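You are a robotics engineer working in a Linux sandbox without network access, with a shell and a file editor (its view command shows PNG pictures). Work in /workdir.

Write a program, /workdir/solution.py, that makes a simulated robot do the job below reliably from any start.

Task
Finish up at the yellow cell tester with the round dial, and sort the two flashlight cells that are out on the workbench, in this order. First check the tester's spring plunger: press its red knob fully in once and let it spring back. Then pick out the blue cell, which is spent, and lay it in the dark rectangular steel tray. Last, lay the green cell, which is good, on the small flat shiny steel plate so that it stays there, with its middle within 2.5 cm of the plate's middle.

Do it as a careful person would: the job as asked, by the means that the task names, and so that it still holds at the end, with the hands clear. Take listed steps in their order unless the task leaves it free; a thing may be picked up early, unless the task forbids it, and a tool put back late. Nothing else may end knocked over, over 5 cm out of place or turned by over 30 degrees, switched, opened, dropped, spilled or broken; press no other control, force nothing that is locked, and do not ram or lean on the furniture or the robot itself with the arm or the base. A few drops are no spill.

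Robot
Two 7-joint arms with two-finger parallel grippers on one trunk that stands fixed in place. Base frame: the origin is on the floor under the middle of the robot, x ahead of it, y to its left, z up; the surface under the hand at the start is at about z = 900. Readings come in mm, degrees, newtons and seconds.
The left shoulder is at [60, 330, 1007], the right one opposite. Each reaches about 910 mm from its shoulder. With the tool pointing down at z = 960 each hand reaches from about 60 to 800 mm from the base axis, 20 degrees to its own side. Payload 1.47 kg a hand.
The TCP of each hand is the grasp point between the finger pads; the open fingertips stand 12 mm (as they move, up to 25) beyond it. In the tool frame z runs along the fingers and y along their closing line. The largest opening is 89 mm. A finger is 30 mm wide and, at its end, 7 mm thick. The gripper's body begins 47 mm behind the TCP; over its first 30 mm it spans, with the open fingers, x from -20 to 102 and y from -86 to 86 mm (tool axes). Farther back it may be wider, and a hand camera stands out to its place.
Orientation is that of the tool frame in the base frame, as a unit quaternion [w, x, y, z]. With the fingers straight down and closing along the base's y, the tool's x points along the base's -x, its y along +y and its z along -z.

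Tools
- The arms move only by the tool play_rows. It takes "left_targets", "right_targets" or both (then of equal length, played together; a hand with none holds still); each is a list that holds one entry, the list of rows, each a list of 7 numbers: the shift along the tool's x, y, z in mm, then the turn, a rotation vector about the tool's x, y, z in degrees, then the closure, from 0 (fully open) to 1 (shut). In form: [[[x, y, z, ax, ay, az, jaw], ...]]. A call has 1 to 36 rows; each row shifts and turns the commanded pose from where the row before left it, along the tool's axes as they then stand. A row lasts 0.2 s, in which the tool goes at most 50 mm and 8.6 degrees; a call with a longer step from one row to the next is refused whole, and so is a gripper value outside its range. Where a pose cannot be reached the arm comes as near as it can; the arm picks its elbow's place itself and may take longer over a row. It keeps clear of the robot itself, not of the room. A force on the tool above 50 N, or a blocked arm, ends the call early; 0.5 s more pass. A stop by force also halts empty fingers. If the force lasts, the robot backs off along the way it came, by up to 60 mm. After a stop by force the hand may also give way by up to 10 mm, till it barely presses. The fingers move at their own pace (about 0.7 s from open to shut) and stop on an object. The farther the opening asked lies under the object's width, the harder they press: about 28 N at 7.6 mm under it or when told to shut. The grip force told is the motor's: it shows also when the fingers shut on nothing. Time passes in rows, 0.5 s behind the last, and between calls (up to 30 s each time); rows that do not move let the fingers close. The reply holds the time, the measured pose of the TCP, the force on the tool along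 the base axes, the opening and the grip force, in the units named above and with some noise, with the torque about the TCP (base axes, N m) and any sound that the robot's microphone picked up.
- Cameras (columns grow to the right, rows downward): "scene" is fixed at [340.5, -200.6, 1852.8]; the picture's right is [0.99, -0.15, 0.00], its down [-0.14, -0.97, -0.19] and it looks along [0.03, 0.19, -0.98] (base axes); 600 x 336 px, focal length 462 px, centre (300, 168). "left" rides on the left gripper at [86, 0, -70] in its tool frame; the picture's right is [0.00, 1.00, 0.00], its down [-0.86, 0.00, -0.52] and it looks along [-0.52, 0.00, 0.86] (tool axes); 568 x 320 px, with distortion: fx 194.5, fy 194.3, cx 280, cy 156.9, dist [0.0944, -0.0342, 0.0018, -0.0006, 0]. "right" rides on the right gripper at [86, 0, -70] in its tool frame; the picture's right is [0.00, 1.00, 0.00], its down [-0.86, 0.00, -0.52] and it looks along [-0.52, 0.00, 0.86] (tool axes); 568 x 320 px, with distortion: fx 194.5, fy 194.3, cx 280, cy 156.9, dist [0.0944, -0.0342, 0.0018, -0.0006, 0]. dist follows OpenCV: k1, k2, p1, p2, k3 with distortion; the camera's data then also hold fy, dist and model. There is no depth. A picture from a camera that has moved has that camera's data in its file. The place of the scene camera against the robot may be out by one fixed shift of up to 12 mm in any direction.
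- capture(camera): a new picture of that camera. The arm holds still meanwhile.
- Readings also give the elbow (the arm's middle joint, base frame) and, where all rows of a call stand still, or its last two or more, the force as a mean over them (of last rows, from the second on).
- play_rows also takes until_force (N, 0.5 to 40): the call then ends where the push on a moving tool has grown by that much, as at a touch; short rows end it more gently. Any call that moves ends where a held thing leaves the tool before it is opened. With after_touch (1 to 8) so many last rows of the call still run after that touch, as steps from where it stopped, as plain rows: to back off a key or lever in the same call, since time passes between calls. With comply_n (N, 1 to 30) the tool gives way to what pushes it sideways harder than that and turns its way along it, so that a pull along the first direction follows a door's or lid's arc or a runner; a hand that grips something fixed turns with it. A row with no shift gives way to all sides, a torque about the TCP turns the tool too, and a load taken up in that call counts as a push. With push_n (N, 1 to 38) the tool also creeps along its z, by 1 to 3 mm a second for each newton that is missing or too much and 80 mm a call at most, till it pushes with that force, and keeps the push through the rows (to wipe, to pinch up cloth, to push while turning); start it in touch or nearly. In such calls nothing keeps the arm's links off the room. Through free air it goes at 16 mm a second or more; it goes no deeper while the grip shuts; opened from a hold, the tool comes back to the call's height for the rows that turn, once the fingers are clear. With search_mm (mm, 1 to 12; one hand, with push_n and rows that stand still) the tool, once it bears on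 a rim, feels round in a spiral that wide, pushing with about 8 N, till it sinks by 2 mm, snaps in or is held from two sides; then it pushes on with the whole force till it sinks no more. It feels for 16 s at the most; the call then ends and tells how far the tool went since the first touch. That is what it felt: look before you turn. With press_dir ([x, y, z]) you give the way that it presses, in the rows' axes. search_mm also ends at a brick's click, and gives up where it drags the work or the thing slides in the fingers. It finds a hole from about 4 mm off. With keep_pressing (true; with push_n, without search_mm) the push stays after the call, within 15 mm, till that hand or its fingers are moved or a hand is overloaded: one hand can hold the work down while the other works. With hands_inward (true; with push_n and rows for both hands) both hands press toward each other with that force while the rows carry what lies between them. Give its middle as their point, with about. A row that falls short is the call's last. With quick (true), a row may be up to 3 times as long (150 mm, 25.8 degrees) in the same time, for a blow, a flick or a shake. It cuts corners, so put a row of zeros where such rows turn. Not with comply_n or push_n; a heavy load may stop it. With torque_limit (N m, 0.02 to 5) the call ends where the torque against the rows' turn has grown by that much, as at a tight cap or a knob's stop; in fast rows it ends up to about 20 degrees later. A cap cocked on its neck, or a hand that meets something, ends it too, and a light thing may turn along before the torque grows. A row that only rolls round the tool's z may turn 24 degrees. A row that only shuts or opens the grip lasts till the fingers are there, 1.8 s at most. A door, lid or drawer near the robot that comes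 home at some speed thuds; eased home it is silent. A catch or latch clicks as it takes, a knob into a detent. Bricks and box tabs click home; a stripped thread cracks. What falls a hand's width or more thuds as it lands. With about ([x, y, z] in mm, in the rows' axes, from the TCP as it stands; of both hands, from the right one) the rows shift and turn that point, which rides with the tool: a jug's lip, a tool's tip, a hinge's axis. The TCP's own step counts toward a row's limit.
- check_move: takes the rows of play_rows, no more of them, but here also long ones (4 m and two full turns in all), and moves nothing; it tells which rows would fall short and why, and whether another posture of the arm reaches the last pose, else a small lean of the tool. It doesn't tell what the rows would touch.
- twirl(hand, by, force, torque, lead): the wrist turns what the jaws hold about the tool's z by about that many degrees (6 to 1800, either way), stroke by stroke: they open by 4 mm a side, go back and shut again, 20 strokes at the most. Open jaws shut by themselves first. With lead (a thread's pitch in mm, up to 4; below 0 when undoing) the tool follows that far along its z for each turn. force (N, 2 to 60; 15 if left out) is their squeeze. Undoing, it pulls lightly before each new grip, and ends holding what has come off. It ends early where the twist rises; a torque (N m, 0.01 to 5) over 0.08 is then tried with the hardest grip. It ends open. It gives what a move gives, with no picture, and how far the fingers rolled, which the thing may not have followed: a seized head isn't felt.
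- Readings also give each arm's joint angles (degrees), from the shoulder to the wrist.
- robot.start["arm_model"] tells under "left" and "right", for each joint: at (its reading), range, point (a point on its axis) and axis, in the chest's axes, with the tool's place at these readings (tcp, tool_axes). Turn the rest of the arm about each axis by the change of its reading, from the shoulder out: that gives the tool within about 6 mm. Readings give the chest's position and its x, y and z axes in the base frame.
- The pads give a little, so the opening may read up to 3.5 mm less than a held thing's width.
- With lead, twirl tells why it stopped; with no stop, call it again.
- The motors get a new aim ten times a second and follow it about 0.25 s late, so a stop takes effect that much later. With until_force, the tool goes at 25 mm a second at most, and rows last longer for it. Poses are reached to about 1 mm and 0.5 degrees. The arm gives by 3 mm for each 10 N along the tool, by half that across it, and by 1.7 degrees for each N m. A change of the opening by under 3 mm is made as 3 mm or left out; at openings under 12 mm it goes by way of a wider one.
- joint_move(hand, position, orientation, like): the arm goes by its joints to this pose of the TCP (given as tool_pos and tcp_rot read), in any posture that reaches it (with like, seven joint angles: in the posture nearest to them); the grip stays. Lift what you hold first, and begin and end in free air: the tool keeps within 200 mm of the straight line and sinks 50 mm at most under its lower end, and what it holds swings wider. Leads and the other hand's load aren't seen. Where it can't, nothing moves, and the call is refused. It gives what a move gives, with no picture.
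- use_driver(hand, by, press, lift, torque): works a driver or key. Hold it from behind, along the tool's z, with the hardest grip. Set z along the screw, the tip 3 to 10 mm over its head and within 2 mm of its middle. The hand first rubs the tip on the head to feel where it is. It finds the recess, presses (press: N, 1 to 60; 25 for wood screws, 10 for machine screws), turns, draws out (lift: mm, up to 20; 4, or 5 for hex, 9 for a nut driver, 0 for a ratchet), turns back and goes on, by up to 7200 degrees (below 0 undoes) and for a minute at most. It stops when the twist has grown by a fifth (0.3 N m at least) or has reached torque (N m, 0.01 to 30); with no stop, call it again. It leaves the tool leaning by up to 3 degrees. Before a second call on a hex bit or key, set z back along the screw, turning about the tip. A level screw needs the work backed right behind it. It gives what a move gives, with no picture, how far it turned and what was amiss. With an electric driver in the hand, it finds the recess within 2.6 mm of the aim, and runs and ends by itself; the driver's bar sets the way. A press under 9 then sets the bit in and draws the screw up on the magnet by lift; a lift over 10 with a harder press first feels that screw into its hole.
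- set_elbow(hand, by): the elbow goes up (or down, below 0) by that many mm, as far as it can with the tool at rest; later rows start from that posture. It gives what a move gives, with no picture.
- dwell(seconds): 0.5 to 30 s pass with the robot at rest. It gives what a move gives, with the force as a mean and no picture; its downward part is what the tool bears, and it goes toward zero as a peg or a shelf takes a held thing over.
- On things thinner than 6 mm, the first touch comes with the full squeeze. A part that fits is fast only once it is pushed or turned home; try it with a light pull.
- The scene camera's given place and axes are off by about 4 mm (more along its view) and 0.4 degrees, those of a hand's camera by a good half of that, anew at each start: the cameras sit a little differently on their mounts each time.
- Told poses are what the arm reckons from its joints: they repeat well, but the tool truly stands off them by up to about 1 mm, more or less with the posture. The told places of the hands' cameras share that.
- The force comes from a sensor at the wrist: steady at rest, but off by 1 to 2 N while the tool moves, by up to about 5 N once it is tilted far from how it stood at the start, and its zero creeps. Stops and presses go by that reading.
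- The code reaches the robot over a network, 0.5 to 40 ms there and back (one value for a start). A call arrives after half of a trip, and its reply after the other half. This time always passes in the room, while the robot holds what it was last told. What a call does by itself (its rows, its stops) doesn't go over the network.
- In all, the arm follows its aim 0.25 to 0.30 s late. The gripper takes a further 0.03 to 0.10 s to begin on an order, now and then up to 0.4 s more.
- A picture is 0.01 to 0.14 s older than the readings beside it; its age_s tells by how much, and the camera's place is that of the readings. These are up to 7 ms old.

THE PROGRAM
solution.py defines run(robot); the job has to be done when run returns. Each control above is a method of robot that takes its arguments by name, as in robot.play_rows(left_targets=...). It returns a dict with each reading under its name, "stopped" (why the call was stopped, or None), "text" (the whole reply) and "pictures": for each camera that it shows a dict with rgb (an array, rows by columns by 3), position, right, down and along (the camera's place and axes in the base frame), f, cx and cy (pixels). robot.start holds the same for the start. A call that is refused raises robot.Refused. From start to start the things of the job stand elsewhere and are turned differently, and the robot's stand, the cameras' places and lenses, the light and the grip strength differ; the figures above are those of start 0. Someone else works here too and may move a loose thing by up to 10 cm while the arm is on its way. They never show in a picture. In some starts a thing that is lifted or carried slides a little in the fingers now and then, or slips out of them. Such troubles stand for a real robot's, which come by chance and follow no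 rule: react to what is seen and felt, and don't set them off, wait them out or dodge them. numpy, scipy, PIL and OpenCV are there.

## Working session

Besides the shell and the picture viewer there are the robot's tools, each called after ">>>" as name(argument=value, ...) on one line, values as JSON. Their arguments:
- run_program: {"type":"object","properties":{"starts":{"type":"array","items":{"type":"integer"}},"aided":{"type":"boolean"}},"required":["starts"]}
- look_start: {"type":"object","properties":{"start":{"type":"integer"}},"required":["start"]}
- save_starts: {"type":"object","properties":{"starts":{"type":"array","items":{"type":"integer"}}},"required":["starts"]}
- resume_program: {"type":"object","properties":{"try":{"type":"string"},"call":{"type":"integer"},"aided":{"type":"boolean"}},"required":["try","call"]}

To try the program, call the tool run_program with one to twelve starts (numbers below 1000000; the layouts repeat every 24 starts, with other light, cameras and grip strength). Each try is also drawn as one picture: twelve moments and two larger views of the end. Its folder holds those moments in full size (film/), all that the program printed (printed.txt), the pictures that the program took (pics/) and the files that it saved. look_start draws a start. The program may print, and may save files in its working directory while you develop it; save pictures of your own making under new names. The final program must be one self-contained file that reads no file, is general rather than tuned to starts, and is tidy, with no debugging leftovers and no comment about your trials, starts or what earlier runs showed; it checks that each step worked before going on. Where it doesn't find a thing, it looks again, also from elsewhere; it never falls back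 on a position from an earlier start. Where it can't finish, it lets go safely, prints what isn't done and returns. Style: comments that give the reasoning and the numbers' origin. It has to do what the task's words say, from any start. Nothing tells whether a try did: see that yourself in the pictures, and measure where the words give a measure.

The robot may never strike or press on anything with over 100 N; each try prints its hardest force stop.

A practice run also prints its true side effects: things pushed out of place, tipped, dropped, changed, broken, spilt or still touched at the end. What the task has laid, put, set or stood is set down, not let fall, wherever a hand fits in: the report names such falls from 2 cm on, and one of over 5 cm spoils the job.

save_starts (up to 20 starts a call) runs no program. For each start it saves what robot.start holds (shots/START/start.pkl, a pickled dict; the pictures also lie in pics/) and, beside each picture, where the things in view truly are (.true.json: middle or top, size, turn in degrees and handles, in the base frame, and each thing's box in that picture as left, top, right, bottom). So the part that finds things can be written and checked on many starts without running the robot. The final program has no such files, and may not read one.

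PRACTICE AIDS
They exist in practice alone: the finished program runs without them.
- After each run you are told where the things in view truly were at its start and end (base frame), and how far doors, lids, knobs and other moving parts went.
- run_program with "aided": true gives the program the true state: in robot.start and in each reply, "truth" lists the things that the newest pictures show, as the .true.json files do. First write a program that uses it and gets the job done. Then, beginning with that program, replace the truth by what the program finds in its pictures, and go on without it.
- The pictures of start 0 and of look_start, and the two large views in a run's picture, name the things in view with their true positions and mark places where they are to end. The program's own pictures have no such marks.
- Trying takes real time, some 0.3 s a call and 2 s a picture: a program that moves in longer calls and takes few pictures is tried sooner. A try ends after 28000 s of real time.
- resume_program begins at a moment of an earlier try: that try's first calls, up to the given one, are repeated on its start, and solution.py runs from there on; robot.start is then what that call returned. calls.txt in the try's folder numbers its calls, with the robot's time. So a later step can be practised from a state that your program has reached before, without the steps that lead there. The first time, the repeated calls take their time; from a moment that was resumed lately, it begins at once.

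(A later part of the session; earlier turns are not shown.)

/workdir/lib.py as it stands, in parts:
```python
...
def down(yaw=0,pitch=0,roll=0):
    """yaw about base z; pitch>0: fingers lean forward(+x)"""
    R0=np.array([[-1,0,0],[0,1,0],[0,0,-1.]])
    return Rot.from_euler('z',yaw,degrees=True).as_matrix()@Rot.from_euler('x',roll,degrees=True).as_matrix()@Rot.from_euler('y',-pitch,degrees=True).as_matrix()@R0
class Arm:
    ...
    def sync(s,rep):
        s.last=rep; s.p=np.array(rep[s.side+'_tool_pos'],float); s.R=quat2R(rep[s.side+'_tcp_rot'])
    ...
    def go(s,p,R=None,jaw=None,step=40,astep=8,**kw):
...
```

>>> run_program(starts=[0], aided=true)

```text
start 0: the program ran to its end; ended at 19 s after 17 calls; force stops 0; side effects: none; picture: runs/003_start0/film.png
truly, at the start (base frame, mm): cell tester plunger middle [580.0, -127.0, 920.0], slid to -0.0 (shut 0.0, open 12.0); loose blue cell middle [572.0, -60.0, 928.0], turned -180.0 degrees; steel parts dish middle [413.0, -216.0, 915.0], turned 69.0 degrees; loose green cell middle [475.0, 14.0, 912.0], turned 90.0 degrees; steel plate middle [354.0, 155.0, 906.0], turned 21.0 degrees; dry wheel bearing middle [400.0, -400.0, 909.0], turned 90.0 degrees; thirteen millimetre wrench middle [280.0, -400.0, 902.0], turned 90.0 degrees; work light switch middle [421.0, 429.0, 933.0], turned to -24.0 degrees (shut -24.0, open 24.0); hub lug nut middle [700.0, 31.0, 917.0], turned 90.0 degrees; idler arm bushing middle [640.0, -400.0, 928.0], slid to 0.0 (shut 0.0, open 12.0); work light middle [380.0, 500.0, 933.0], turned -180.0 degrees
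truly, at the end (base frame, mm): cell tester plunger middle [580.0, -127.0, 920.0], slid to -0.0 (shut 0.0, open 12.0); loose blue cell middle [572.0, -60.0, 928.0], turned -180.0 degrees; steel parts dish middle [413.0, -216.0, 915.0], turned 69.0 degrees; loose green cell middle [475.0, 14.0, 912.0], turned 90.0 degrees; steel plate middle [354.0, 155.0, 906.0], turned 21.0 degrees; hub lug nut middle [700.0, 31.0, 917.0], turned 90.0 degrees; work light switch middle [421.0, 429.0, 933.0], turned to -24.0 degrees (shut -24.0, open 24.0); work light middle [380.0, 500.0, 933.0], turned -180.0 degrees; idler arm bushing middle [640.0, -400.0, 928.0], slid to 0.0 (shut 0.0, open 12.0); bearing packer ram middle [900.0, -200.0, 1056.0], slid to -0.0 (shut 0.0, open 42.0); hub lug nut middle [865.0, 52.0, 991.0], turned 90.0 degrees; hub lug nut middle [843.0, 119.0, 991.0], turned 90.0 degrees; idler arm middle [655.0, -439.0, 915.0], turned -70.0 degrees; dry wheel bearing middle [400.0, -400.0, 909.0], turned 90.0 degrees; hub dust cap middle [900.0, 100.0, 1003.0], turned 90.0 degrees; flat light pack middle [380.0, 626.0, 933.0], turned -180.0 degrees
truly, parts that move: cell tester plunger slides from 0 (shut) to 12 (open) mm: -0 at the start, -0 to -0 on the way, -0 at the end; work light switch turns from -24 (shut) to 24 (open) degrees: -24 at the start, -24 to -24 on the way, -24 at the end; idler arm bushing slides from 0 (shut) to 12 (open) mm: 0 at the start, 0 to 0 on the way, 0 at the end; bearing packer ram slides from 0 (shut) to 42 (open) mm: -0 at the start, -0 to -0 on the way, -0 at the end
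', 'text', 'time_s', 'left_tool_pos', 'left_tcp_rot', 'left_force', 'left_moment', 'left_gripper_width', 'left_gripper_force', 'left_joint angles', 'left_elbow', 'right_tool_pos', 'right_tcp_rot', 'right_force', 'right_moment', 'right_gripper_width', 'right_gripper_force', 'right_joint angles', 'right_elbow', 'right hand out of reach, approached as far as the arm can', "right joints allow a turn about the tool's z of", 'chest position', 'chest axes', 'truth', 'pictures']) []
go right [ 572. -180. 1048.] -> [ 572.6 -180.  1048.4] None [0.0, 0.2, -0.1] 88.7 17.9
dict_keys(['stopped', 'text', 'time_s', 'left_tool_pos', 'left_tcp_rot', 'left_force', 'left_moment', 'left_gripper_width', 'left_gripper_force', 'left_joint angles', 'left_elbow', 'right_tool_pos', 'right_tcp_rot', 'right_force', 'right_moment', 'right_gripper_width', 'right_gripper_force', 'right_joint angles', 'right_elbow', "right joints allow a turn about the tool's z of", 'chest position', 'chest axes', 'truth', 'pictures']) []
go right [ 602.  -60. 1078.] -> [ 588.2 -114.4 1065.2] None [0.3, -0.2, 0.0] 88.7 19.2
dict_keys(['stopped', 'text', 'time_s', 'left_tool_pos', 'left_tcp_rot', 'left_force', 'left_moment', 'left_gripper_width', 'left_gripper_force', 'left_joint angles', 'left_elbow', 'right_tool_pos', 'right_tcp_rot', 'right_force', 'right_moment', 'right_gripper_width', 'right_gripper_force', 'right_joint angles', 'right_elbow', 'right hand out of reach, approached as far as the arm can', "right joints allow a turn about the tool's z of", 'chest position', 'chest axes', 'truth', 'pictures']) []
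time_s: 19.2
left_tool_pos: [330.2, 329.5, 1180.0]
left_tcp_rot: [0.0, -0.001, 1.0, 0.0]
left_force: [-0.1, -0.1, 0.0]
left_moment: [0.01, 0.01, -0.01]
left_gripper_width: 88.7
left_gripper_force: 0.0
left_joint angles: [40.9, -39.5, -21.9, 111.6, -14.3, 105.4, -160.1]
left_elbow: [-40.0, 442.0, 1263.9]
right_tool_pos: [588.2, -114.4, 1065.2]
right_tcp_rot: [-0.145, 0.002, 0.989, -0.001]
right_force: [0.3, -0.2, 0.0]
right_moment: [0.03, 0.04, -0.01]
right_gripper_width: 88.7
right_gripper_force: 0.0
right_joint angles: [4.7, 67.0, 120.0, 26.9, -93.2, 137.2, -138.2]
right_elbow: [314.9, -262.9, 1145.0]
right hand out of reach, approached as far as the arm can: row 3 (row 3: the arm is stretched; short by 25.0 mm and 6.0 degrees)
right joints allow a turn about the tool's z of: [320.0, -30.0]
chest position: [-0.1, 0.1, 1007.0]
chest axes: [[1.0, 0.0, 0.0], [0.0, 1.0, 0.0], [0.0, 0.0, 1.0]]
taken
```

```bash
cd /workdir; ls runs/003_start0 runs/003_start0/pics; grep '^go' runs/003_start0/printed.txt; cat > pm.py <<'E'
import sys,cv2,glob,numpy as np
# usage: pm.py out cols scale files...
out,cols,sc=sys.argv[1],int(sys.argv[2]),float(sys.argv[3])
ims=[]
for f in sys.argv[4:]:
    im=cv2.imread(f); im=cv2.resize(im,(int(568*sc),int(320*sc)),interpolation=cv2.INTER_CUBIC if sc>1 else cv2.INTER_AREA)
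    cv2.putText(im,'/'.join(f.split('/')[-3::2]),(3,14),0,0.5,(0,0,255),1)
    ims.append(im)
while len(ims)%cols: ims.append(ims[0]*0)
cv2.imwrite(out,np.vstack([np.hstack(ims[i:i+cols]) for i in range(0,len(ims),cols)]))
E
python3 pm.py v/a.png 2 1.5 $(ls runs/003_start0/pics/*right.png | tail -8)
```

```text
runs/003_start0:
calls.txt
film
film.png
pics
pics.pkl
printed.txt
solution.py

runs/003_start0/pics:
000_left.json
000_left.png
000_right.json
000_right.png
000_scene.json
000_scene.png
004_right.json
004_right.png
006_right.json
006_right.png
008_right.json
008_right.png
011_right.json
011_right.png
013_right.json
013_right.png
015_right.json
015_right.png
018_right.json
018_right.png
020_right.json
020_right.png
go left [ 330  330 1180] -> [ 330.7  329.3 1180. ] None [0.2, 0.4, 0.3] 88.7 2.8
go right [ 532.  -60. 1078.] -> [ 531.5  -60.2 1077.9] None [-0.2, 0.1, 0.0] 88.7 5.6
go right [ 532.  -60. 1018.] -> [ 531.8  -60.2 1018.7] None [0.0, -0.1, -0.2] 88.7 6.7
go right [492. -60. 988.] -> [492.1 -59.8 987. ] None [0.0, 0.0, 0.2] 88.7 8.7
go right [ 572. -120. 1048.] -> [ 571.4 -120.5 1048.8] None [0.2, 0.3, 0.0] 88.7 10.8
go right [ 572. -160. 1038.] -> [ 569.8 -144.4 1040.8] None [0.0, 0.1, 0.0] 88.7 14.1
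go right [ 572. -180.  988.] -> [ 570.7 -146.5 1038.8] None [0.0, -0.1, 0.0] 88.7 15.7
go right [ 572. -180. 1048.] -> [ 572.6 -180.  1048.4] None [0.0, 0.2, -0.1] 88.7 17.9
go right [ 602.  -60. 1078.] -> [ 588.2 -114.4 1065.2] None [0.3, -0.2, 0.0] 88.7 19.2
```

View /workdir/v/a.png

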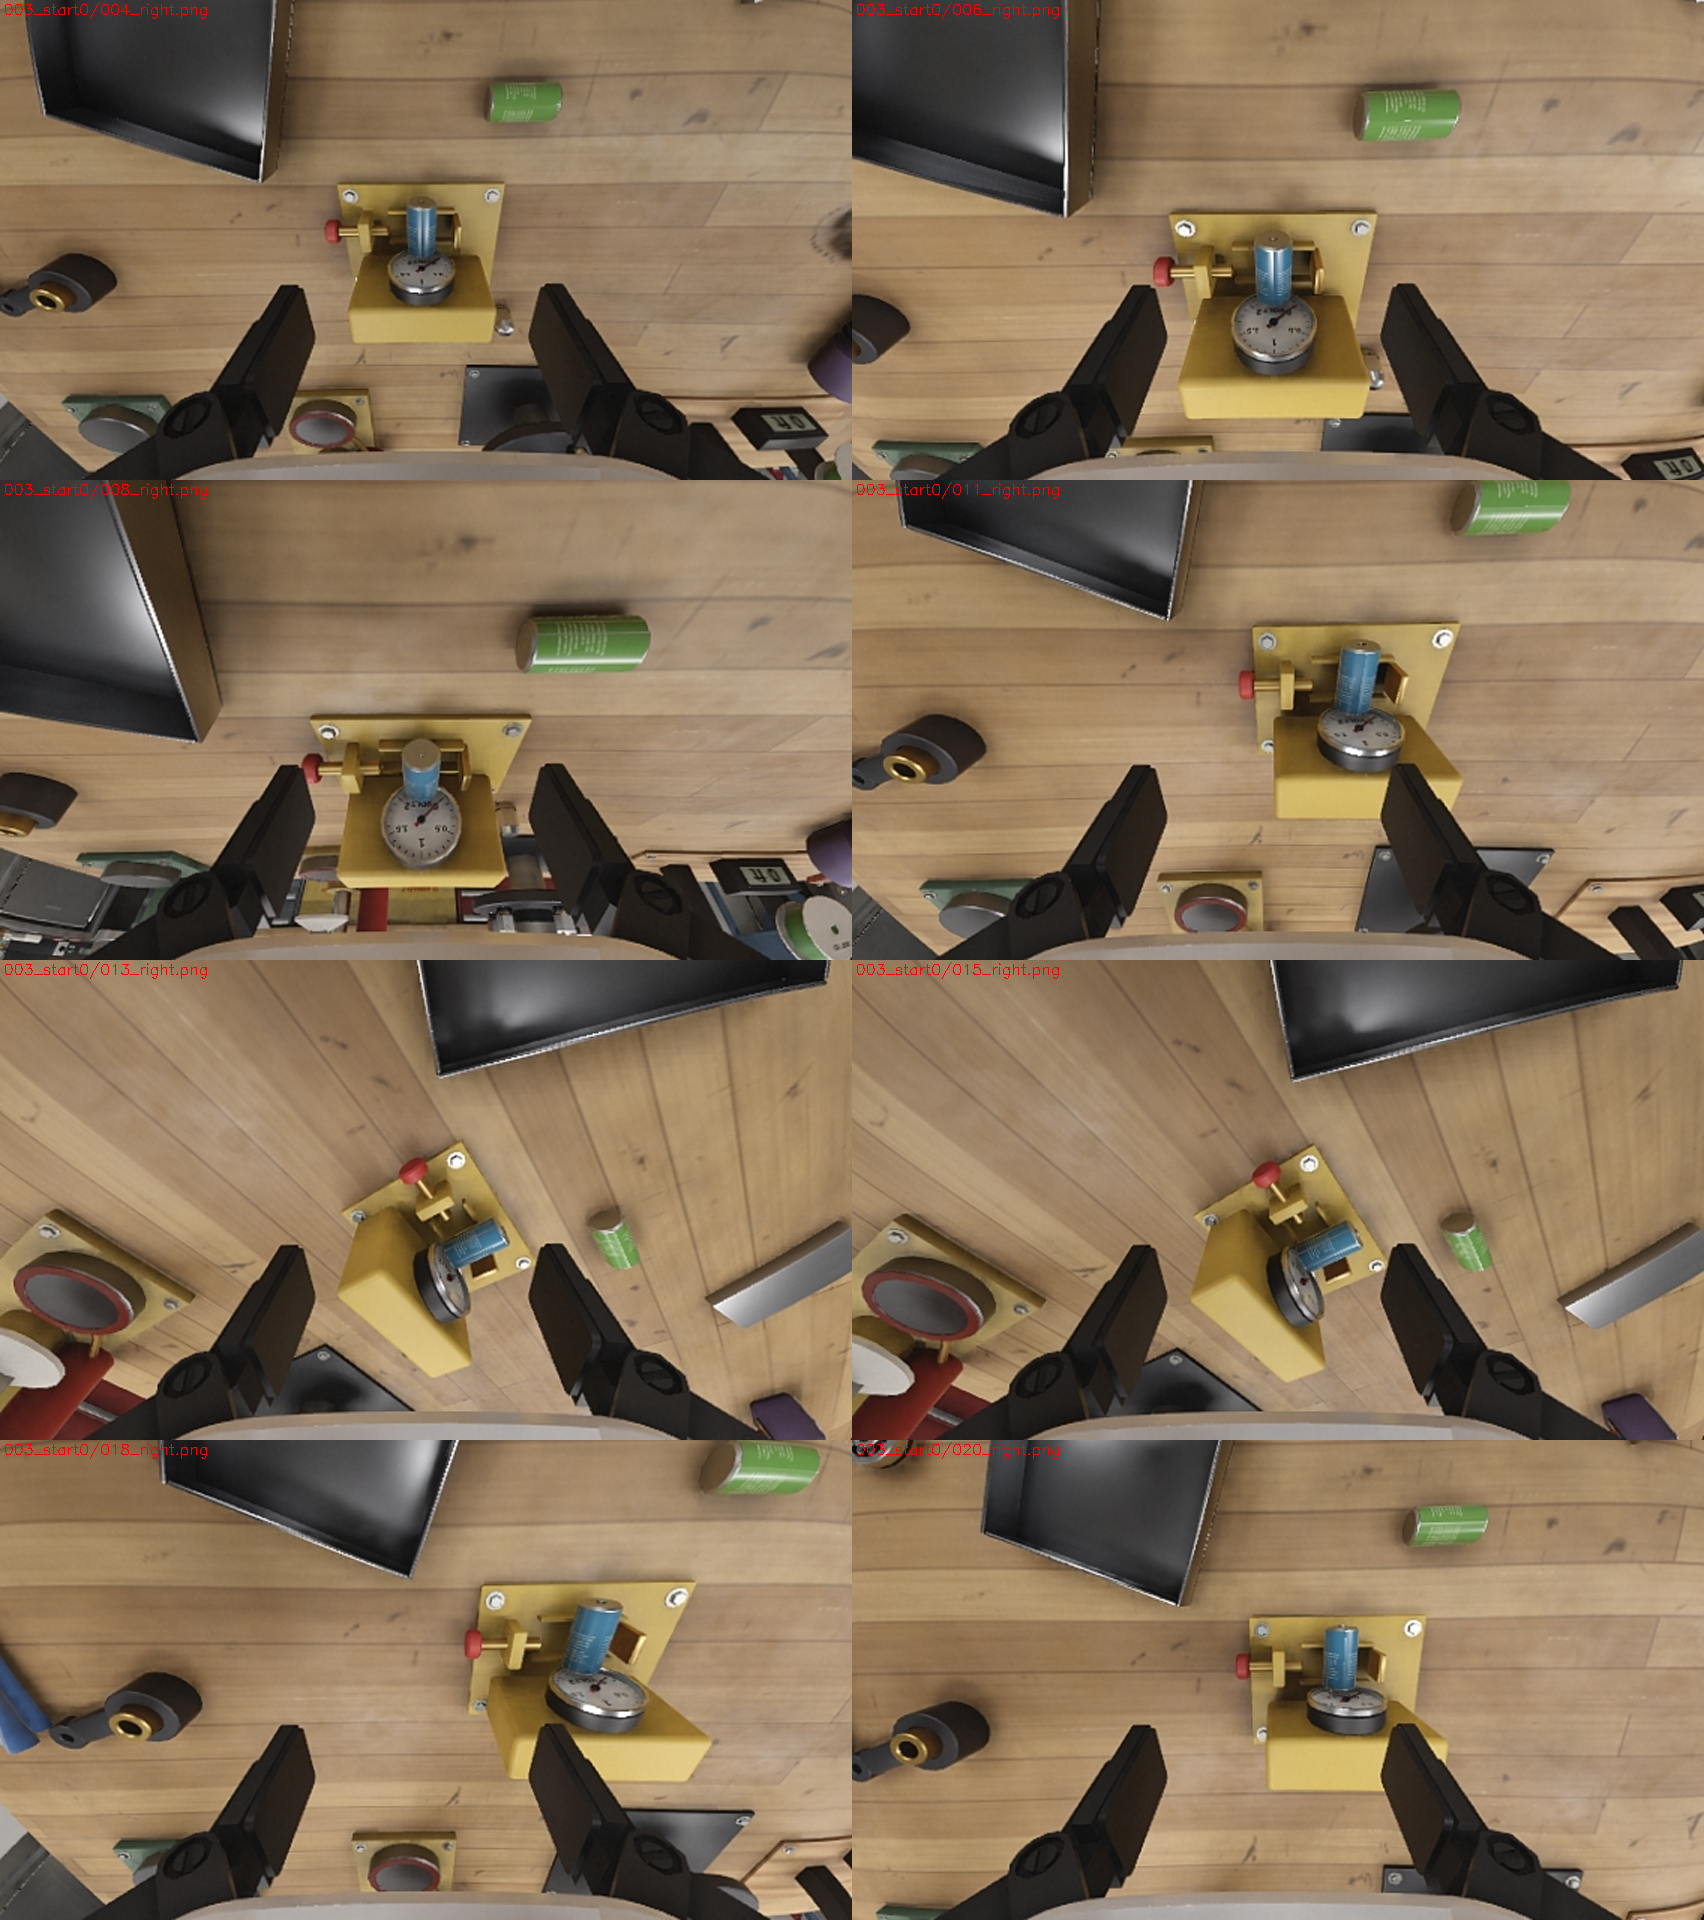

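```bash
cd /workdir; cat > crop.py <<'E'
import cv2,numpy as np,sys
def crop(f,x0,y0,w,h,sc):
    im=cv2.imread(f)[y0:y0+h,x0:x0+w]
    im=cv2.resize(im,None,fx=sc,fy=sc,interpolation=cv2.INTER_CUBIC)
    for x in range((x0+9)//10*10,x0+w,10):
        X=int((x-x0+.5)*sc); cv2.line(im,(X,0),(X,6),(0,0,255),1)
        if x%20==0: cv2.putText(im,str(x),(X-12,18),0,0.4,(0,0,255),1)
    for y in range((y0+9)//10*10,y0+h,10):
        Y=int((y-y0+.5)*sc); cv2.line(im,(0,Y),(6,Y),(0,0,255),1)
        if y%20==0: cv2.putText(im,str(y),(8,Y+4),0,0.4,(0,0,255),1)
    return im
if __name__=='__main__':
    d='runs/003_start0/pics/'
    a=[crop(d+'006_right.png',195,130,160,155,5),crop(d+'011_right.png',252,85,160,155,5),crop(d+'013_right.png',212,115,160,165,5)[:775],crop(d+'018_right.png',305,85,175,155,5)[:,:800]]
    cv2.imwrite('v/a.png',np.vstack([np.hstack(a[:2]),np.hstack(a[2:])]))
E
python3 crop.py
```

```text
(no output)
```

View /workdir/v/a.png

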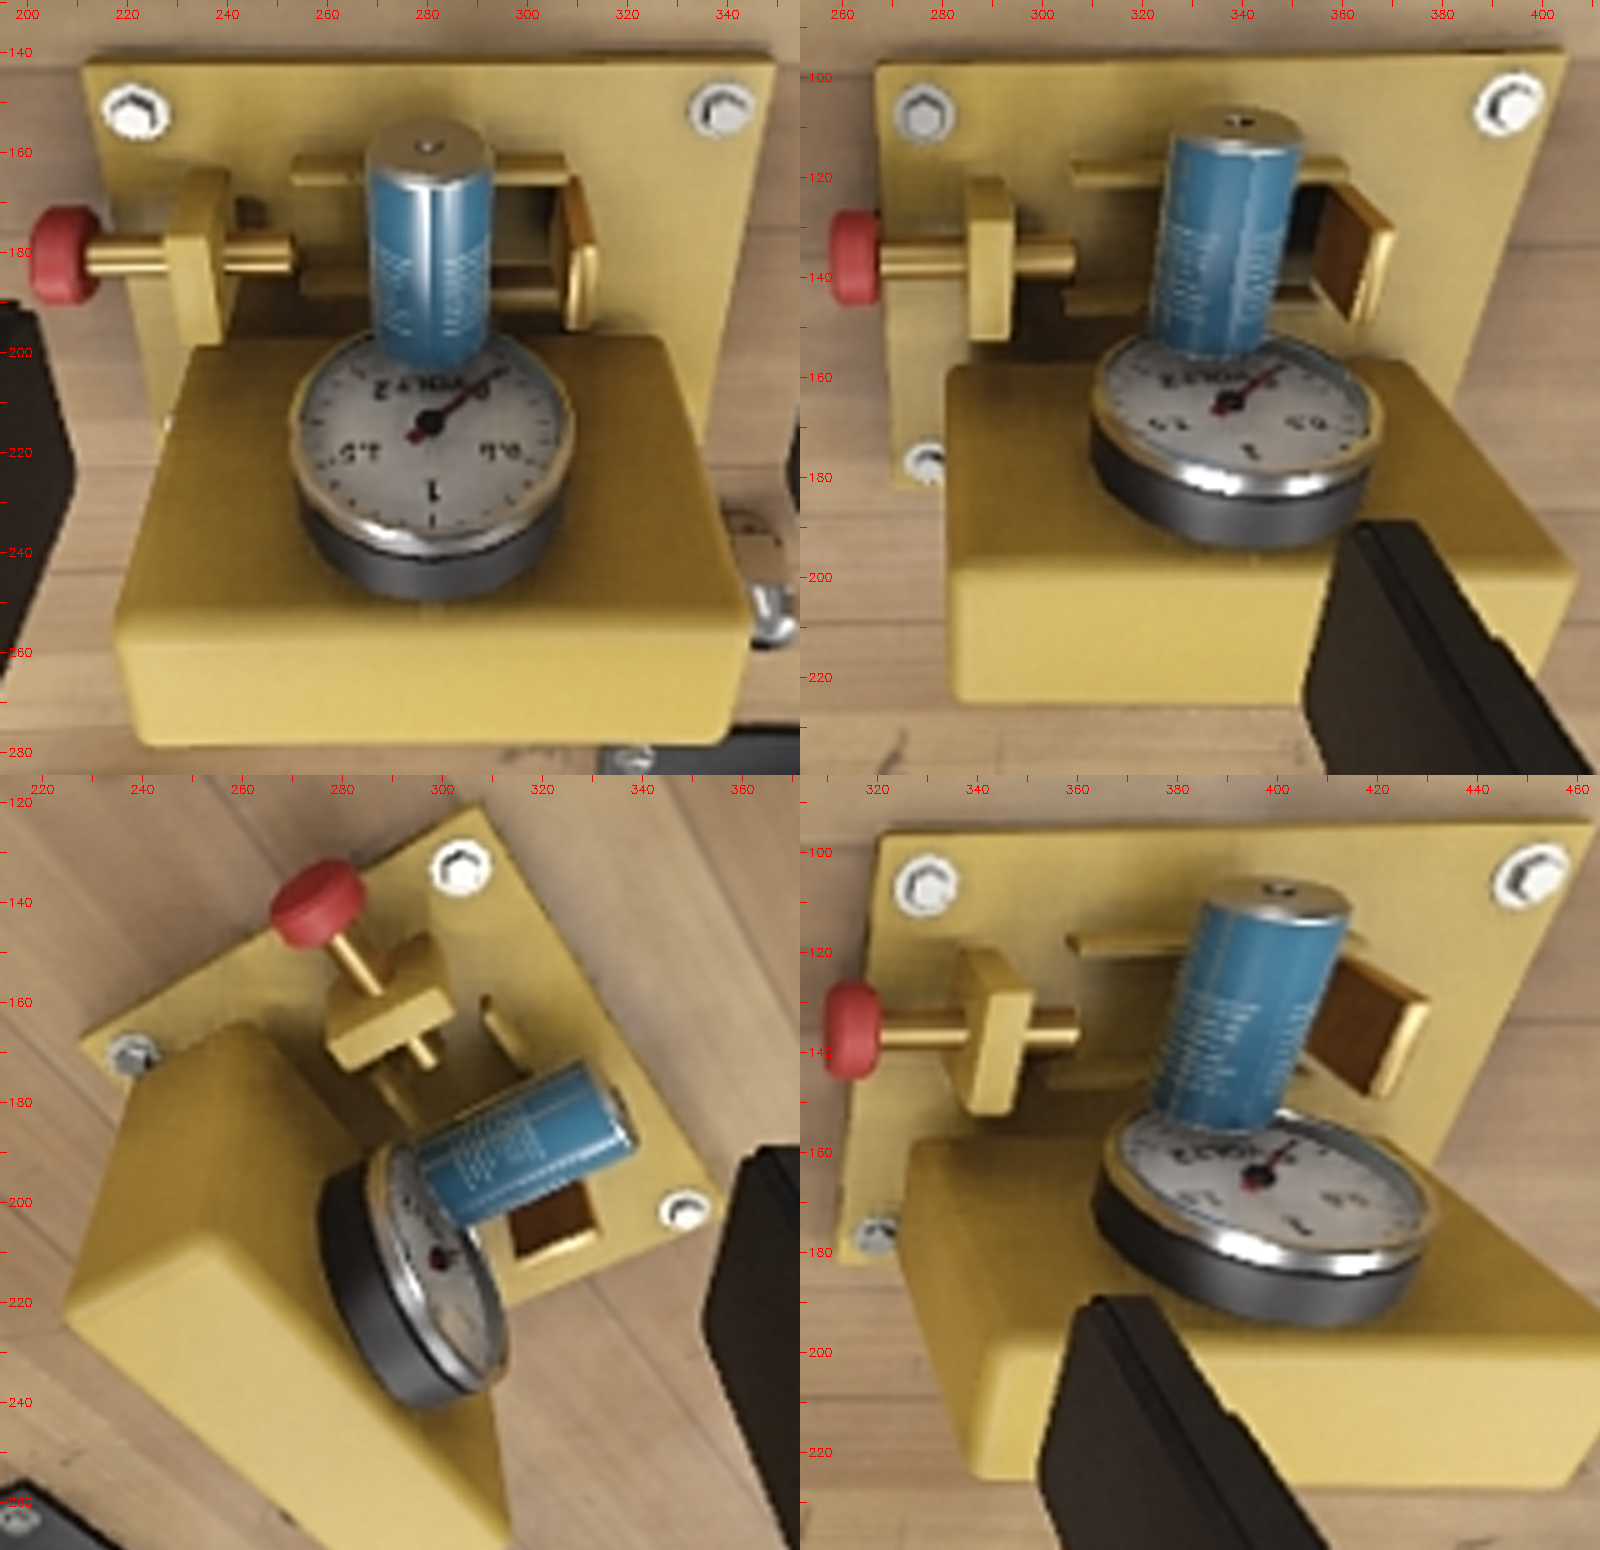

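```bash
cd /workdir; cat > tri.py <<'E'
import json,cv2,numpy as np
def cam(f): 
    c=json.load(open(f)); return {k:(np.array(v) if isinstance(v,list) else v) for k,v in c.items()}
def ray(c,u,v):
    K=np.array([[c['f'],0,c['cx']],[0,c.get('fy',c['f']),c['cy']],[0,0,1]])
    x,y=cv2.undistortPoints(np.array([[[u,v]]],float),K,np.array(c.get('dist',[0]*5),float))[0,0]
    d=x*c['right']+y*c['down']+c['along']; return d/np.linalg.norm(d)
def tri(obs):
    A=0;b=0
    for c,u,v in obs:
        d=ray(c,u,v);M=np.eye(3)-np.outer(d,d);A=A+M;b=b+M@c['position']
    p=np.linalg.solve(A,b)
    return p,[round(float(np.linalg.norm(np.cross(ray(c,u,v),p-c['position']))),1) for c,u,v in obs]
if __name__=='__main__':
    d='runs/003_start0/pics/'
    V=[(cam(d+'006_right.json'),195,130,0,0),(cam(d+'011_right.json'),252,85,800,0),(cam(d+'013_right.json'),212,115,0,775),(cam(d+'018_right.json'),305,85,800,775)]
    P={'boltNR':[(137,112),(924,115),(461,867),(926,886)],
    'boltNL':[(720,110),(1511,105),(685,1211),(1531,879)],
    'boltFR':[None,(930,462),(132,1057),(878,1235)],
    'baseNR':[(84,62),(876,63),(478,803),(880,830)],
    'baseNL':[(775,62),(1565,52),None,(1597,820)],
    'baseFR':[None,(890,490),(78,1040),(838,1262)],
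    'knob':[(65,255),(855,257),(318,903),(852,1030)],
    'plungertip':[(295,253),(1075,257),(432,1065),(1080,1028)],
    'posttopNR':[(165,235),(970,222),(440,982),(988,992)],
    'posttopFL':[(218,343),(1012,338),(345,1072),(1015,1112)],
    'anviltopN':[(592,245),(1388,232),(598,1232),(1422,1002)],
    'anviltopF':[(578,328),(1362,322),(517,1260),(1385,1100)],
    'railNR':[(293,175),(1072,175),(485,1000),(1072,942)],
    'cellpip':[(430,146),(1240,121),(622,1100),(1280,889)],
    'dialhub':[(430,422),(1232,401),(440,1258),(1258,1175)],
    'dialtop':[(432,548),(1245,487),(415,1300),(1285,1265)],
    'housetopNR':[(115,635),(948,572),(207,1240),(988,1345)],
    'housetopNL':[(750,625),(1577,572),None,None],
    'housetopFR':[(143,745),(955,702),(65,1320),(975,1480)],
    'housebotNR':[(195,345),(950,365),(250,1022),(912,1145)],
    }
    for k,ps in P.items():
        obs=[(v[0],v[1]+(p[0]-v[3])/5-.5,v[2]+(p[1]-v[4])/5-.5) for v,p in zip(V,ps) if p]
        p,e=tri(obs); print(k,(p-[572,-60,900]).round(1),e)
E
python3 tri.py
```

```text
boltNR [-20.4 -64.8   3.8] [0.7, 0.4, 0.6, 0.4]
boltNL [-20.9  62.6   4.1] [0.1, 0.3, 0.5, 0.6]
boltFR [ 76.7 -64.8   3.9] [0.1, 0.5, 0.5]
baseNR [-31.1 -75.3   0.5] [1.0, 0.4, 0.6, 0.9]
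baseNL [-31.2  73.1   0.7] [0.6, 0.5, 0.4]
baseFR [ 85.1 -75.9   4.8] [0.5, 0.5, 0.5]
knob [  8.  -80.7  17.9] [0.4, 0.3, 0.3, 0.2]
plungertip [  7.9 -30.4  18.6] [0.5, 0.7, 1.0, 0.4]
posttopNR [ -6.  -55.   29.3] [0.9, 0.6, 1.3, 0.9]
posttopFL [ 22.5 -45.9  30.4] [0.4, 0.5, 0.5, 0.4]
anviltopN [-2.3 32.7 27.7] [0.6, 0.6, 0.8, 0.4]
anviltopF [19.8 31.9 28.2] [0.5, 0.2, 1.4, 1.1]
railNR [ -7.9 -31.6   7.9] [1.7, 0.3, 1.1, 0.8]
cellpip [-25.3  -1.1  25.4] [0.9, 0.3, 0.8, 0.7]
dialhub [26.8 -0.7 48.4] [0.5, 0.3, 0.7, 0.7]
dialtop [35.4 -2.1 65.6] [5.0, 1.0, 6.6, 1.1]
housetopNR [ 46.2 -59.4  79.4] [1.7, 1.0, 1.4, 1.8]
housetopNL [46.3 58.6 78. ] [0.2, 0.2]
housetopFR [ 80.9 -58.   80.8] [0.9, 0.8, 1.0, 1.0]
housebotNR [ 44.  -59.2   7.6] [0.8, 0.8, 1.0, 1.6]
```

```bash
cd /workdir; cat > body.py <<'E'
def truth(rep): return {t['name']:t for t in rep['truth']}
def run(robot):
    T=truth(robot.start)
    A=Arm(robot,'right'); L=Arm(robot,'left')
    L.go([330,330,1180],down(0))
    k=np.array(T['cell tester plunger']['handles'][0])
    R=down(0,10); z=R[:,2]
    tip=k+[0,-22,-4]
    A.go(tip-24.4*z+[-20,0,80],R,jaw=1)
    robot.capture(camera='right')
    A.go(tip-24.4*z+[0,0,25],R)
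    A.go(tip-24.4*z,R,until_force=5)
    robot.capture(camera='right')
    P=tip-24.4*z
    y=0
    for i in range(32):
        rep=robot.play_rows(right_targets=[[[0,1.0,0,0,0,0,1],[0]*6+[1],[0]*6+[1]]])
        y+=1
        if i%4==0: rep2=robot.capture(camera='right')
        print(y,np.round(np.array(rep['right_tool_pos'])+24.4*z-k,1),rep['right_force'],rep['right_moment'],rep['stopped'],truth(rep)['cell tester plunger']['now'],rep['time_s'])
        if abs(rep['right_force'][1])>35 or rep['stopped']: break
    robot.capture(camera='right')
    A.sync(rep)
    A.go(P,R,step=5)
    A.go(P+[0,0,60],R)
    print(robot.check_move(right_targets=[[[-300,0,0,0,0,0,1],[300,0,0,0,0,0,1]]]))
    print(robot.check_move(right_targets=[[[10,0,0,0,0,0,1],[0,0,-30,0,0,0,1]]]))
    # blue
    b=np.array(T['loose blue cell']['centre'])
    g=b+[-10,0,0]-17*z
    A.go(g+[0,0,60],R,jaw=1-40/88.9)
    robot.capture(camera='right')
    A.go(g,R,until_force=4)
    robot.capture(camera='right')
    rep=A.go(g,R,jaw=1); print(rep['text'])
    A.go(g+[-3,0,5],R,step=2);
    A.go(g+[-10,0,30],R,step=10);
    rep=robot.capture(camera='right'); print(truth(rep)['loose blue cell'])
    d=np.array(T['steel parts dish']['centre'])
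    g=np.array([d[0]-10,d[1],914])-17*z
    A.go(g+[0,0,45],R,step=20)
    rep=robot.capture(camera='right'); print(truth(rep)['loose blue cell'])
    rep=A.go(g+[0,0,-6],R,step=3,until_force=3); print(rep['text'])
    rep=robot.capture(camera='right'); print(truth(rep)['loose blue cell'])
    A.go(A.p,R,jaw=0.5)
    rep=robot.capture(camera='right'); print(truth(rep)['loose blue cell'])
    A.go(A.p+[0,0,100],R)
    for i in range(3):
        robot.dwell(seconds=2)
        rep=robot.capture(camera='right'); print(truth(rep)['loose blue cell'])
    A.go([330,-330,1180],down(0),jaw=0)
    # green
    A=L; R=down(0,0); z=R[:,2]
    c=np.array(T['loose green cell']['centre'])
    g=c-13*z
    A.go(g+[0,0,70],R,jaw=1-72/88.9)
    robot.capture(camera='left')
    A.go(g,R,until_force=4)
    robot.capture(camera='left')
    rep=A.go(g,R,jaw=1)
    A.go(g+[0,0,35],R,step=10);
    rep=robot.capture(camera='left'); print(truth(rep)['loose green cell'])
    d=np.array(T['steel plate']['centre'])
    g=np.array([d[0],d[1],924])-13*z
    A.go(g+[0,0,25],R,step=20)
    rep=robot.capture(camera='left'); print(truth(rep)['loose green cell'])
    rep=A.go(g+[0,0,-6],R,step=3,until_force=3); print(rep['text'])
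    rep=robot.capture(camera='left'); print(truth(rep)['loose green cell'])
    A.go(A.p,R,jaw=0.2)
    rep=robot.capture(camera='left'); print(truth(rep)['loose green cell'])
    A.go(A.p+[0,0,100],R)
    for i in range(3):
        robot.dwell(seconds=3)
        rep=robot.capture(camera='left'); print(truth(rep)['loose green cell'])
E
cat lib.py body.py > solution.py
```

```text
(no output)
```

>>> run_program(starts=[0], aided=true)

```text
start 0: the program ran to its end; ended at 102 s after 93 calls; force stops 0; side effects: loose blue cell was let fall 2 cm into its place; picture: runs/004_start0/film.png
truly, at the start (base frame, mm): cell tester plunger middle [580.0, -127.0, 920.0], slid to -0.0 (shut 0.0, open 12.0); loose blue cell middle [572.0, -60.0, 928.0], turned -180.0 degrees; steel parts dish middle [413.0, -216.0, 915.0], turned 69.0 degrees; loose green cell middle [475.0, 14.0, 912.0], turned 90.0 degrees; steel plate middle [354.0, 155.0, 906.0], turned 21.0 degrees; dry wheel bearing middle [400.0, -400.0, 909.0], turned 90.0 degrees; thirteen millimetre wrench middle [280.0, -400.0, 902.0], turned 90.0 degrees; work light switch middle [421.0, 429.0, 933.0], turned to -24.0 degrees (shut -24.0, open 24.0); hub lug nut middle [700.0, 31.0, 917.0], turned 90.0 degrees; idler arm bushing middle [640.0, -400.0, 928.0], slid to 0.0 (shut 0.0, open 12.0); work light middle [380.0, 500.0, 933.0], turned -180.0 degrees
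truly, at the end (base frame, mm): cell tester plunger middle [580.0, -127.0, 920.0], slid to -0.0 (shut 0.0, open 12.0); loose blue cell middle [416.0, -213.0, 912.0], turned 176.0 degrees; steel parts dish middle [404.0, -113.0, 915.0], turned 71.0 degrees; loose green cell middle [355.0, 155.0, 924.0], turned 90.0 degrees; steel plate middle [354.0, 155.0, 906.0], turned 21.0 degrees; dry wheel bearing middle [400.0, -400.0, 909.0], turned 90.0 degrees; thirteen millimetre wrench middle [280.0, -400.0, 902.0], turned 90.0 degrees; work light switch middle [421.0, 429.0, 933.0], turned to -24.0 degrees (shut -24.0, open 24.0); work light middle [380.0, 500.0, 933.0], turned -180.0 degrees; door remote door button middle [309.0, -593.0, 926.0], slid to -0.0 (shut 0.0, open 5.0); door remote middle [320.0, -590.0, 910.0], turned 105.0 degrees; hub lug nut middle [700.0, 31.0, 917.0], turned 90.0 degrees; idler arm bushing middle [640.0, -400.0, 928.0], slid to 0.0 (shut 0.0, open 12.0); idler arm middle [655.0, -439.0, 915.0], turned -70.0 degrees
truly, parts that move: cell tester plunger slides from 0 (shut) to 12 (open) mm: -0 at the start, -0 to 12 on the way, -0 at the end; work light switch turns from -24 (shut) to 24 (open) degrees: -24 at the start, -24 to -24 on the way, -24 at the end; idler arm bushing slides from 0 (shut) to 12 (open) mm: 0 at the start, 0 to 0 on the way, 0 at the end; bearing packer ram slides from 0 (shut) to 42 (open) mm: -0 at the start, -0 to -0 on the way, -0 at the end; door remote door button slides from 0 (shut) to 5 (open) mm: -0 at the start, -0 to -0 on the way, -0 at the end
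5
go left [475.  14. 960.] -> [475.1  14.  960.4] None [0.6, -0.1, -0.3] 49.9 83.8
{'name': 'loose green cell', 'centre': [475.0, 14.0, 947.0], 'size': [50.0, 24.0, 24.0], 'yaw': 90.0, 'tilt': 0, 'foot_top_z': [935.0, 959.0]}
go left [354. 155. 962.] -> [353.2 154.4 961.6] None [0.2, 0.0, -0.5] 49.9 86.4
{'name': 'loose green cell', 'centre': [353.0, 154.0, 948.0], 'size': [50.0, 24.0, 24.0], 'yaw': 90.0, 'tilt': 0, 'foot_top_z': [937.0, 960.0]}
go left [354. 155. 931.] -> [355.1 155.1 937. ] stopped in row 11 (left hand): the force on the tool changed by as much as was asked; the commanded pose now lies on the row's line, as far along as the tool got [0.4, 0.1, 0.5] 49.9 89.2
time_s: 89.2
left_tool_pos: [355.1, 155.1, 937.0]
left_tcp_rot: [0.0, 0.002, 1.0, 0.0]
left_force: [0.4, 0.1, 0.5]
left_moment: [0.02, 0.04, 0.0]
left_gripper_width: 49.9
left_gripper_force: 27.8
left_joint angles: [48.0, -23.8, -16.2, 144.3, -7.6, 58.8, -143.1]
left_elbow: [23.0, 392.9, 1295.1]
right_tool_pos: [329.8, -330.3, 1179.3]
right_tcp_rot: [0.002, 0.0, 1.0, 0.002]
right_force: [0.2, -0.1, -0.2]
right_moment: [0.03, 0.02, -0.01]
right_gripper_width: 88.7
right_gripper_force: 0.1
right_joint angles: [59.7, -46.1, -29.3, 111.1, -21.9, 109.3, -149.3]
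right_elbow: [-7.9, -497.9, 1243.0]
left joints allow a turn about the tool's z of: [80.0, -360.0]
chest position: [0.0, 0.1, 1007.0]
chest axes: [[1.0, 0.0, 0.0], [0.0, 1.0, 0.0], [0.0, 0.0, 1.0]]
stopped in row 11 (left hand): the force on the tool changed by as much as was asked; the commanded pose now lies on the row's line, as far along as the tool got
{'name': 'loose green cell', 'centre': [355.0, 155.0, 924.0], 'size': [50.0, 24.0, 24.0], 'yaw': 90.0, 'tilt': 0, 'foot_top_z': [912.0, 936.0]}
go left [355.1 155.1 937. ] -> [354.2 155.1 937. ] None [0.3, 0.0, 0.5] 71.3 90.5
{'name': 'loose green cell', 'centre': [355.0, 155.0, 924.0], 'size': [50.0, 24.0, 24.0], 'yaw': 90.0, 'tilt': 0, 'foot_top_z': [912.0, 936.0]}
go left [ 354.2  155.1 1037. ] -> [ 353.9  155.8 1036.8] None [-0.1, 0.0, 0.1] 71.3 91.7
{'name': 'loose green cell', 'centre': [355.0, 155.0, 924.0], 'size': [50.0, 24.0, 24.0], 'yaw': 90.0, 'tilt': 0, 'foot_top_z': [912.0, 936.0]}
{'name': 'loose green cell', 'centre': [355.0, 155.0, 924.0], 'size': [50.0, 24.0, 24.0], 'yaw': 90.0, 'tilt': 0, 'foot_top_z': [912.0, 936.0]}
{'name': 'loose green cell', 'centre': [355.0, 155.0, 924.0], 'size': [50.0, 24.0, 24.0], 'yaw': 90.0, 'tilt': 0, 'foot_top_z': [912.0, 936.0]}
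```

```bash
cd /workdir; head -72 runs/004_start0/printed.txt | cut -c1-330 | grep -v -E '^(left_|chest|right_(tcp|elbow|moment))'; ls runs/004_start0/pics/*.png | xargs -n1 basename | tr '\n' ' '
```

```text
go left [ 330  330 1180] -> [ 329.5  330.2 1179.6] None [0.1, 0.0, 0.2] 88.7 2.0
go right [ 555.8 -167.  1020. ] -> [ 555.9 -167.1 1019.5] None [-0.1, 0.2, -0.2] 0.0 4.1
go right [ 575.8 -167.   965. ] -> [ 575.7 -167.   966. ] None [0.0, 0.0, -0.1] 0.0 5.3
go right [ 575.8 -167.   940. ] -> [ 575.6 -166.3  939.7] None [-0.1, -0.2, 0.1] 0.0 6.9
1 [  0.4 -20.2  -4.1] [-0.2, 0.1, 0.2] [-0.02, -0.02, -0.01] None -0.0 8.1
2 [  0.3 -19.1  -4. ] [-0.2, -0.1, 0.1] [0.01, -0.02, 0.0] None -0.0 9.3
3 [ -0.7 -18.1  -4.1] [0.0, -0.1, 0.0] [0.03, 0.01, 0.01] None -0.0 10.4
4 [ -0.3 -17.2  -4.1] [0.0, -0.1, 0.0] [0.02, 0.0, 0.0] None -0.0 11.6
5 [ -0.2 -16.3  -4.2] [0.0, -0.1, 0.0] [0.0, -0.01, 0.0] None -0.0 12.8
6 [  0.1 -15.2  -4.3] [0.0, -0.1, 0.0] [0.01, 0.0, 0.0] None -0.0 13.9
7 [  0.2 -14.1  -4.2] [-0.1, 0.0, -0.1] [-0.01, -0.03, 0.0] None -0.0 15.1
8 [  0.1 -13.   -4. ] [-0.1, -0.2, -0.1] [0.03, -0.01, -0.01] None -0.0 16.3
9 [ -0.3 -12.4  -4.3] [0.3, -1.0, 0.0] [0.01, -0.03, -0.01] None 0.6 17.5
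10 [ -0.5 -11.4  -4.2] [-0.7, -1.1, 0.2] [-0.01, -0.02, 0.0] None 1.5 18.7
11 [ -0.5 -10.8  -4.1] [-0.7, -1.3, 0.2] [-0.01, 0.01, 0.0] None 2.2 19.8
12 [-0.4 -9.6 -4.1] [-1.0, -1.9, 0.1] [0.01, -0.01, 0.01] None 3.3 21.0
13 [-0.3 -8.9 -4. ] [-1.0, -2.2, 0.0] [0.01, -0.01, 0.01] None 4.2 22.2
14 [-0.2 -7.8 -4.1] [-1.1, -2.4, 0.2] [0.0, -0.01, 0.01] None 5.0 23.4
15 [-0.3 -7.  -4.2] [-0.9, -2.9, 0.1] [0.02, 0.0, 0.01] None 5.9 24.5
16 [-0.2 -6.  -4.1] [-1.5, -3.2, 0.4] [0.02, -0.02, 0.01] None 7.0 25.7
17 [-0.4 -5.5 -4.3] [-0.9, -3.5, 0.2] [0.02, 0.03, 0.0] None 7.6 26.9
18 [-0.1 -4.6 -4.1] [-1.5, -3.6, 0.4] [0.01, 0.01, 0.0] None 8.3 28.1
19 [-0.3 -3.7 -4.3] [-1.5, -3.8, 0.6] [-0.01, 0.02, 0.0] None 9.1 29.2
20 [-0.2 -3.2 -4. ] [-1.6, -4.0, 0.6] [0.0, 0.01, 0.0] None 9.8 30.4
21 [-0.3 -1.8 -3.9] [-2.1, -4.5, 0.6] [0.01, 0.01, 0.02] None 10.9 31.6
22 [-0.2 -1.3 -3.9] [-2.0, -4.6, 0.6] [-0.01, 0.01, 0.02] None 11.5 32.8
23 [-0.2 -0.8 -3.9] [-2.6, -4.9, 0.8] [-0.02, 0.0, 0.02] None 12.0 33.9
24 [-0.2 -0.8 -3.9] [-2.8, -5.9, 1.0] [0.01, 0.0, 0.03] None 12.0 35.1
25 [-0.2 -0.8 -3.9] [-3.5, -7.1, 1.3] [-0.01, 0.03, 0.03] None 12.0 36.3
26 [-0.2 -0.8 -4.1] [-1.9, -8.1, 1.1] [-0.04, 0.02, 0.0] None 12.0 37.5
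27 [-0.2 -0.8 -4. ] [-3.8, -10.9, 1.8] [-0.05, 0.0, 0.02] None 12.0 38.6
28 [-0.2 -0.8 -4. ] [-3.7, -11.0, 1.9] [-0.04, 0.01, 0.02] None 12.0 39.8
29 [-0.2 -0.7 -4. ] [-4.8, -12.2, 2.3] [-0.06, 0.01, 0.03] None 12.0 41.0
30 [-0.2 -0.7 -4. ] [-5.6, -13.7, 2.8] [-0.05, 0.02, 0.04] None 12.0 42.1
31 [-0.1 -0.7 -4.1] [-6.9, -14.9, 3.3] [-0.04, 0.02, 0.05] None 12.0 43.3
32 [-0.1 -0.7 -4.1] [-5.1, -16.1, 3.0] [-0.08, 0.06, 0.06] None 12.0 44.5
go right [ 575.8 -167.   940. ] -> [ 576.2 -155.6  939.7] None [-0.7, -1.4, -0.2] 0.0 46.1
go right [ 575.8 -167.  1000. ] -> [ 575.7 -167.7 1000.4] None [0.1, 0.0, -0.2] 0.0 47.0
{'stopped': None, 'text': 'right hand would fall short: row 1, 2 (row 1: the arm is stretched; short by 120.0 mm and 0.0 degrees; another posture of the arm reaches the last pose)', 'right hand would fall short': 'row 1, 2 (row 1: the arm is stretched; short by 120.0 mm and 0.0 degrees; another posture of the arm reaches the las
{'stopped': None, 'text': 'every row is in reach', 'every row is in reach': '', 'truth': [{'name': 'cell tester plunger', 'centre': [580.0, -127.0, 920.0], 'handles': [[580.0, -145.0, 920.0]], 'moves': 'slides', 'axis': [0.0, 1.0, 0.0], 'now': -0.0, 'shut_open': [0.0, 12.0]}, {'name': 'loose blue cell', 'centre': [572.0, -60.0, 
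go right [ 559.   -60.  1004.7] -> [ 559.7  -60.6 1004.8] None [-0.2, -0.2, -0.2] 40.0 49.1
go right [559.  -60.  944.7] -> [558.8 -59.9 945.8] None [-1.8, -0.6, 1.6] 40.0 52.1
go right [559.  -60.  944.7] -> [560.1 -60.1 944.8] None [-0.3, -0.9, 2.6] 23.6 52.9
time_s: 52.9
right_tool_pos: [560.1, -60.1, 944.8]
right_force: [-0.3, -0.9, 2.6]
right_gripper_width: 23.6
right_gripper_force: 28.1
right_joint angles: [68.2, 17.8, -42.4, 106.0, 9.0, 52.1, -157.3]
right joints allow a turn about the tool's z of: [360.0, -20.0]
go right [556.  -60.  949.7] -> [555.3 -59.7 948.1] None [0.0, -0.2, -1.0] 23.6 55.1
go right [549.  -60.  974.7] -> [548.7 -59.3 975.6] None [-0.2, 0.0, -0.8] 23.6 56.3
{'name': 'loose blue cell', 'centre': [563.0, -59.0, 959.0], 'size': [50.0, 24.0, 24.0], 'yaw': 180.0, 'tilt': 0, 'foot_top_z': [947.0, 971.0]}
go right [ 400.  -216.   975.7] -> [ 399.9 -215.3  975. ] None [0.1, -0.2, -0.5] 23.6 59.1
{'name': 'loose blue cell', 'centre': [413.0, -215.0, 958.0], 'size': [50.0, 24.0, 24.0], 'yaw': 180.0, 'tilt': 0, 'foot_top_z': [946.0, 970.0]}
go right [ 400.  -216.   924.7] -> [ 399.8 -214.8  952.3] stopped in row 10 (right hand): the force on the tool changed by as much as was asked; the commanded pose now lies on the row's line, as far along as the tool got [-0.1, -0.3, -0.8] 23.6 61.6
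time_s: 61.6
000_left.png 000_right.png 000_scene.png 003_right.png 007_right.png 009_right.png 015_right.png 021_right.png 027_right.png 032_right.png 038_right.png 044_right.png 050_right.png 054_right.png 061_right.png 064_right.png 068_right.png 071_right.png 073_right.png 075_right.png 079_right.png 082_right.png 084_right.png 088_left.png 090_left.png 094_left.png 096_left.png 099_left.png 101_left.png 105_left.png 107_left.png 110_left.png 
```

```bash
cd /workdir; d=runs/004_start0/pics; python3 pm.py v/a.png 3 1.1 $d/007_right.png $d/027_right.png $d/054_right.png $d/061_right.png $d/064_right.png $d/068_right.png $d/071_right.png $d/073_right.png $d/088_left.png $d/090_left.png $d/096_left.png $d/105_left.png; sed -n '1,200p' runs/004_start0/calls.txt | sed -n '48,66p' | cut -c1-200
```

```text
48 46.1 s play_rows
49 47.0 s play_rows
50 47.1 s check_move
51 47.1 s check_move
52 49.1 s play_rows
53 49.2 s capture
54 52.1 s play_rows
55 52.2 s capture
56 52.9 s play_rows
57 55.1 s play_rows
58 56.3 s play_rows
59 56.3 s capture
60 59.1 s play_rows
61 59.1 s capture
62 61.6 s play_rows
63 61.6 s capture
64 62.9 s play_rows
65 63.0 s capture
66 64.3 s play_rows
```

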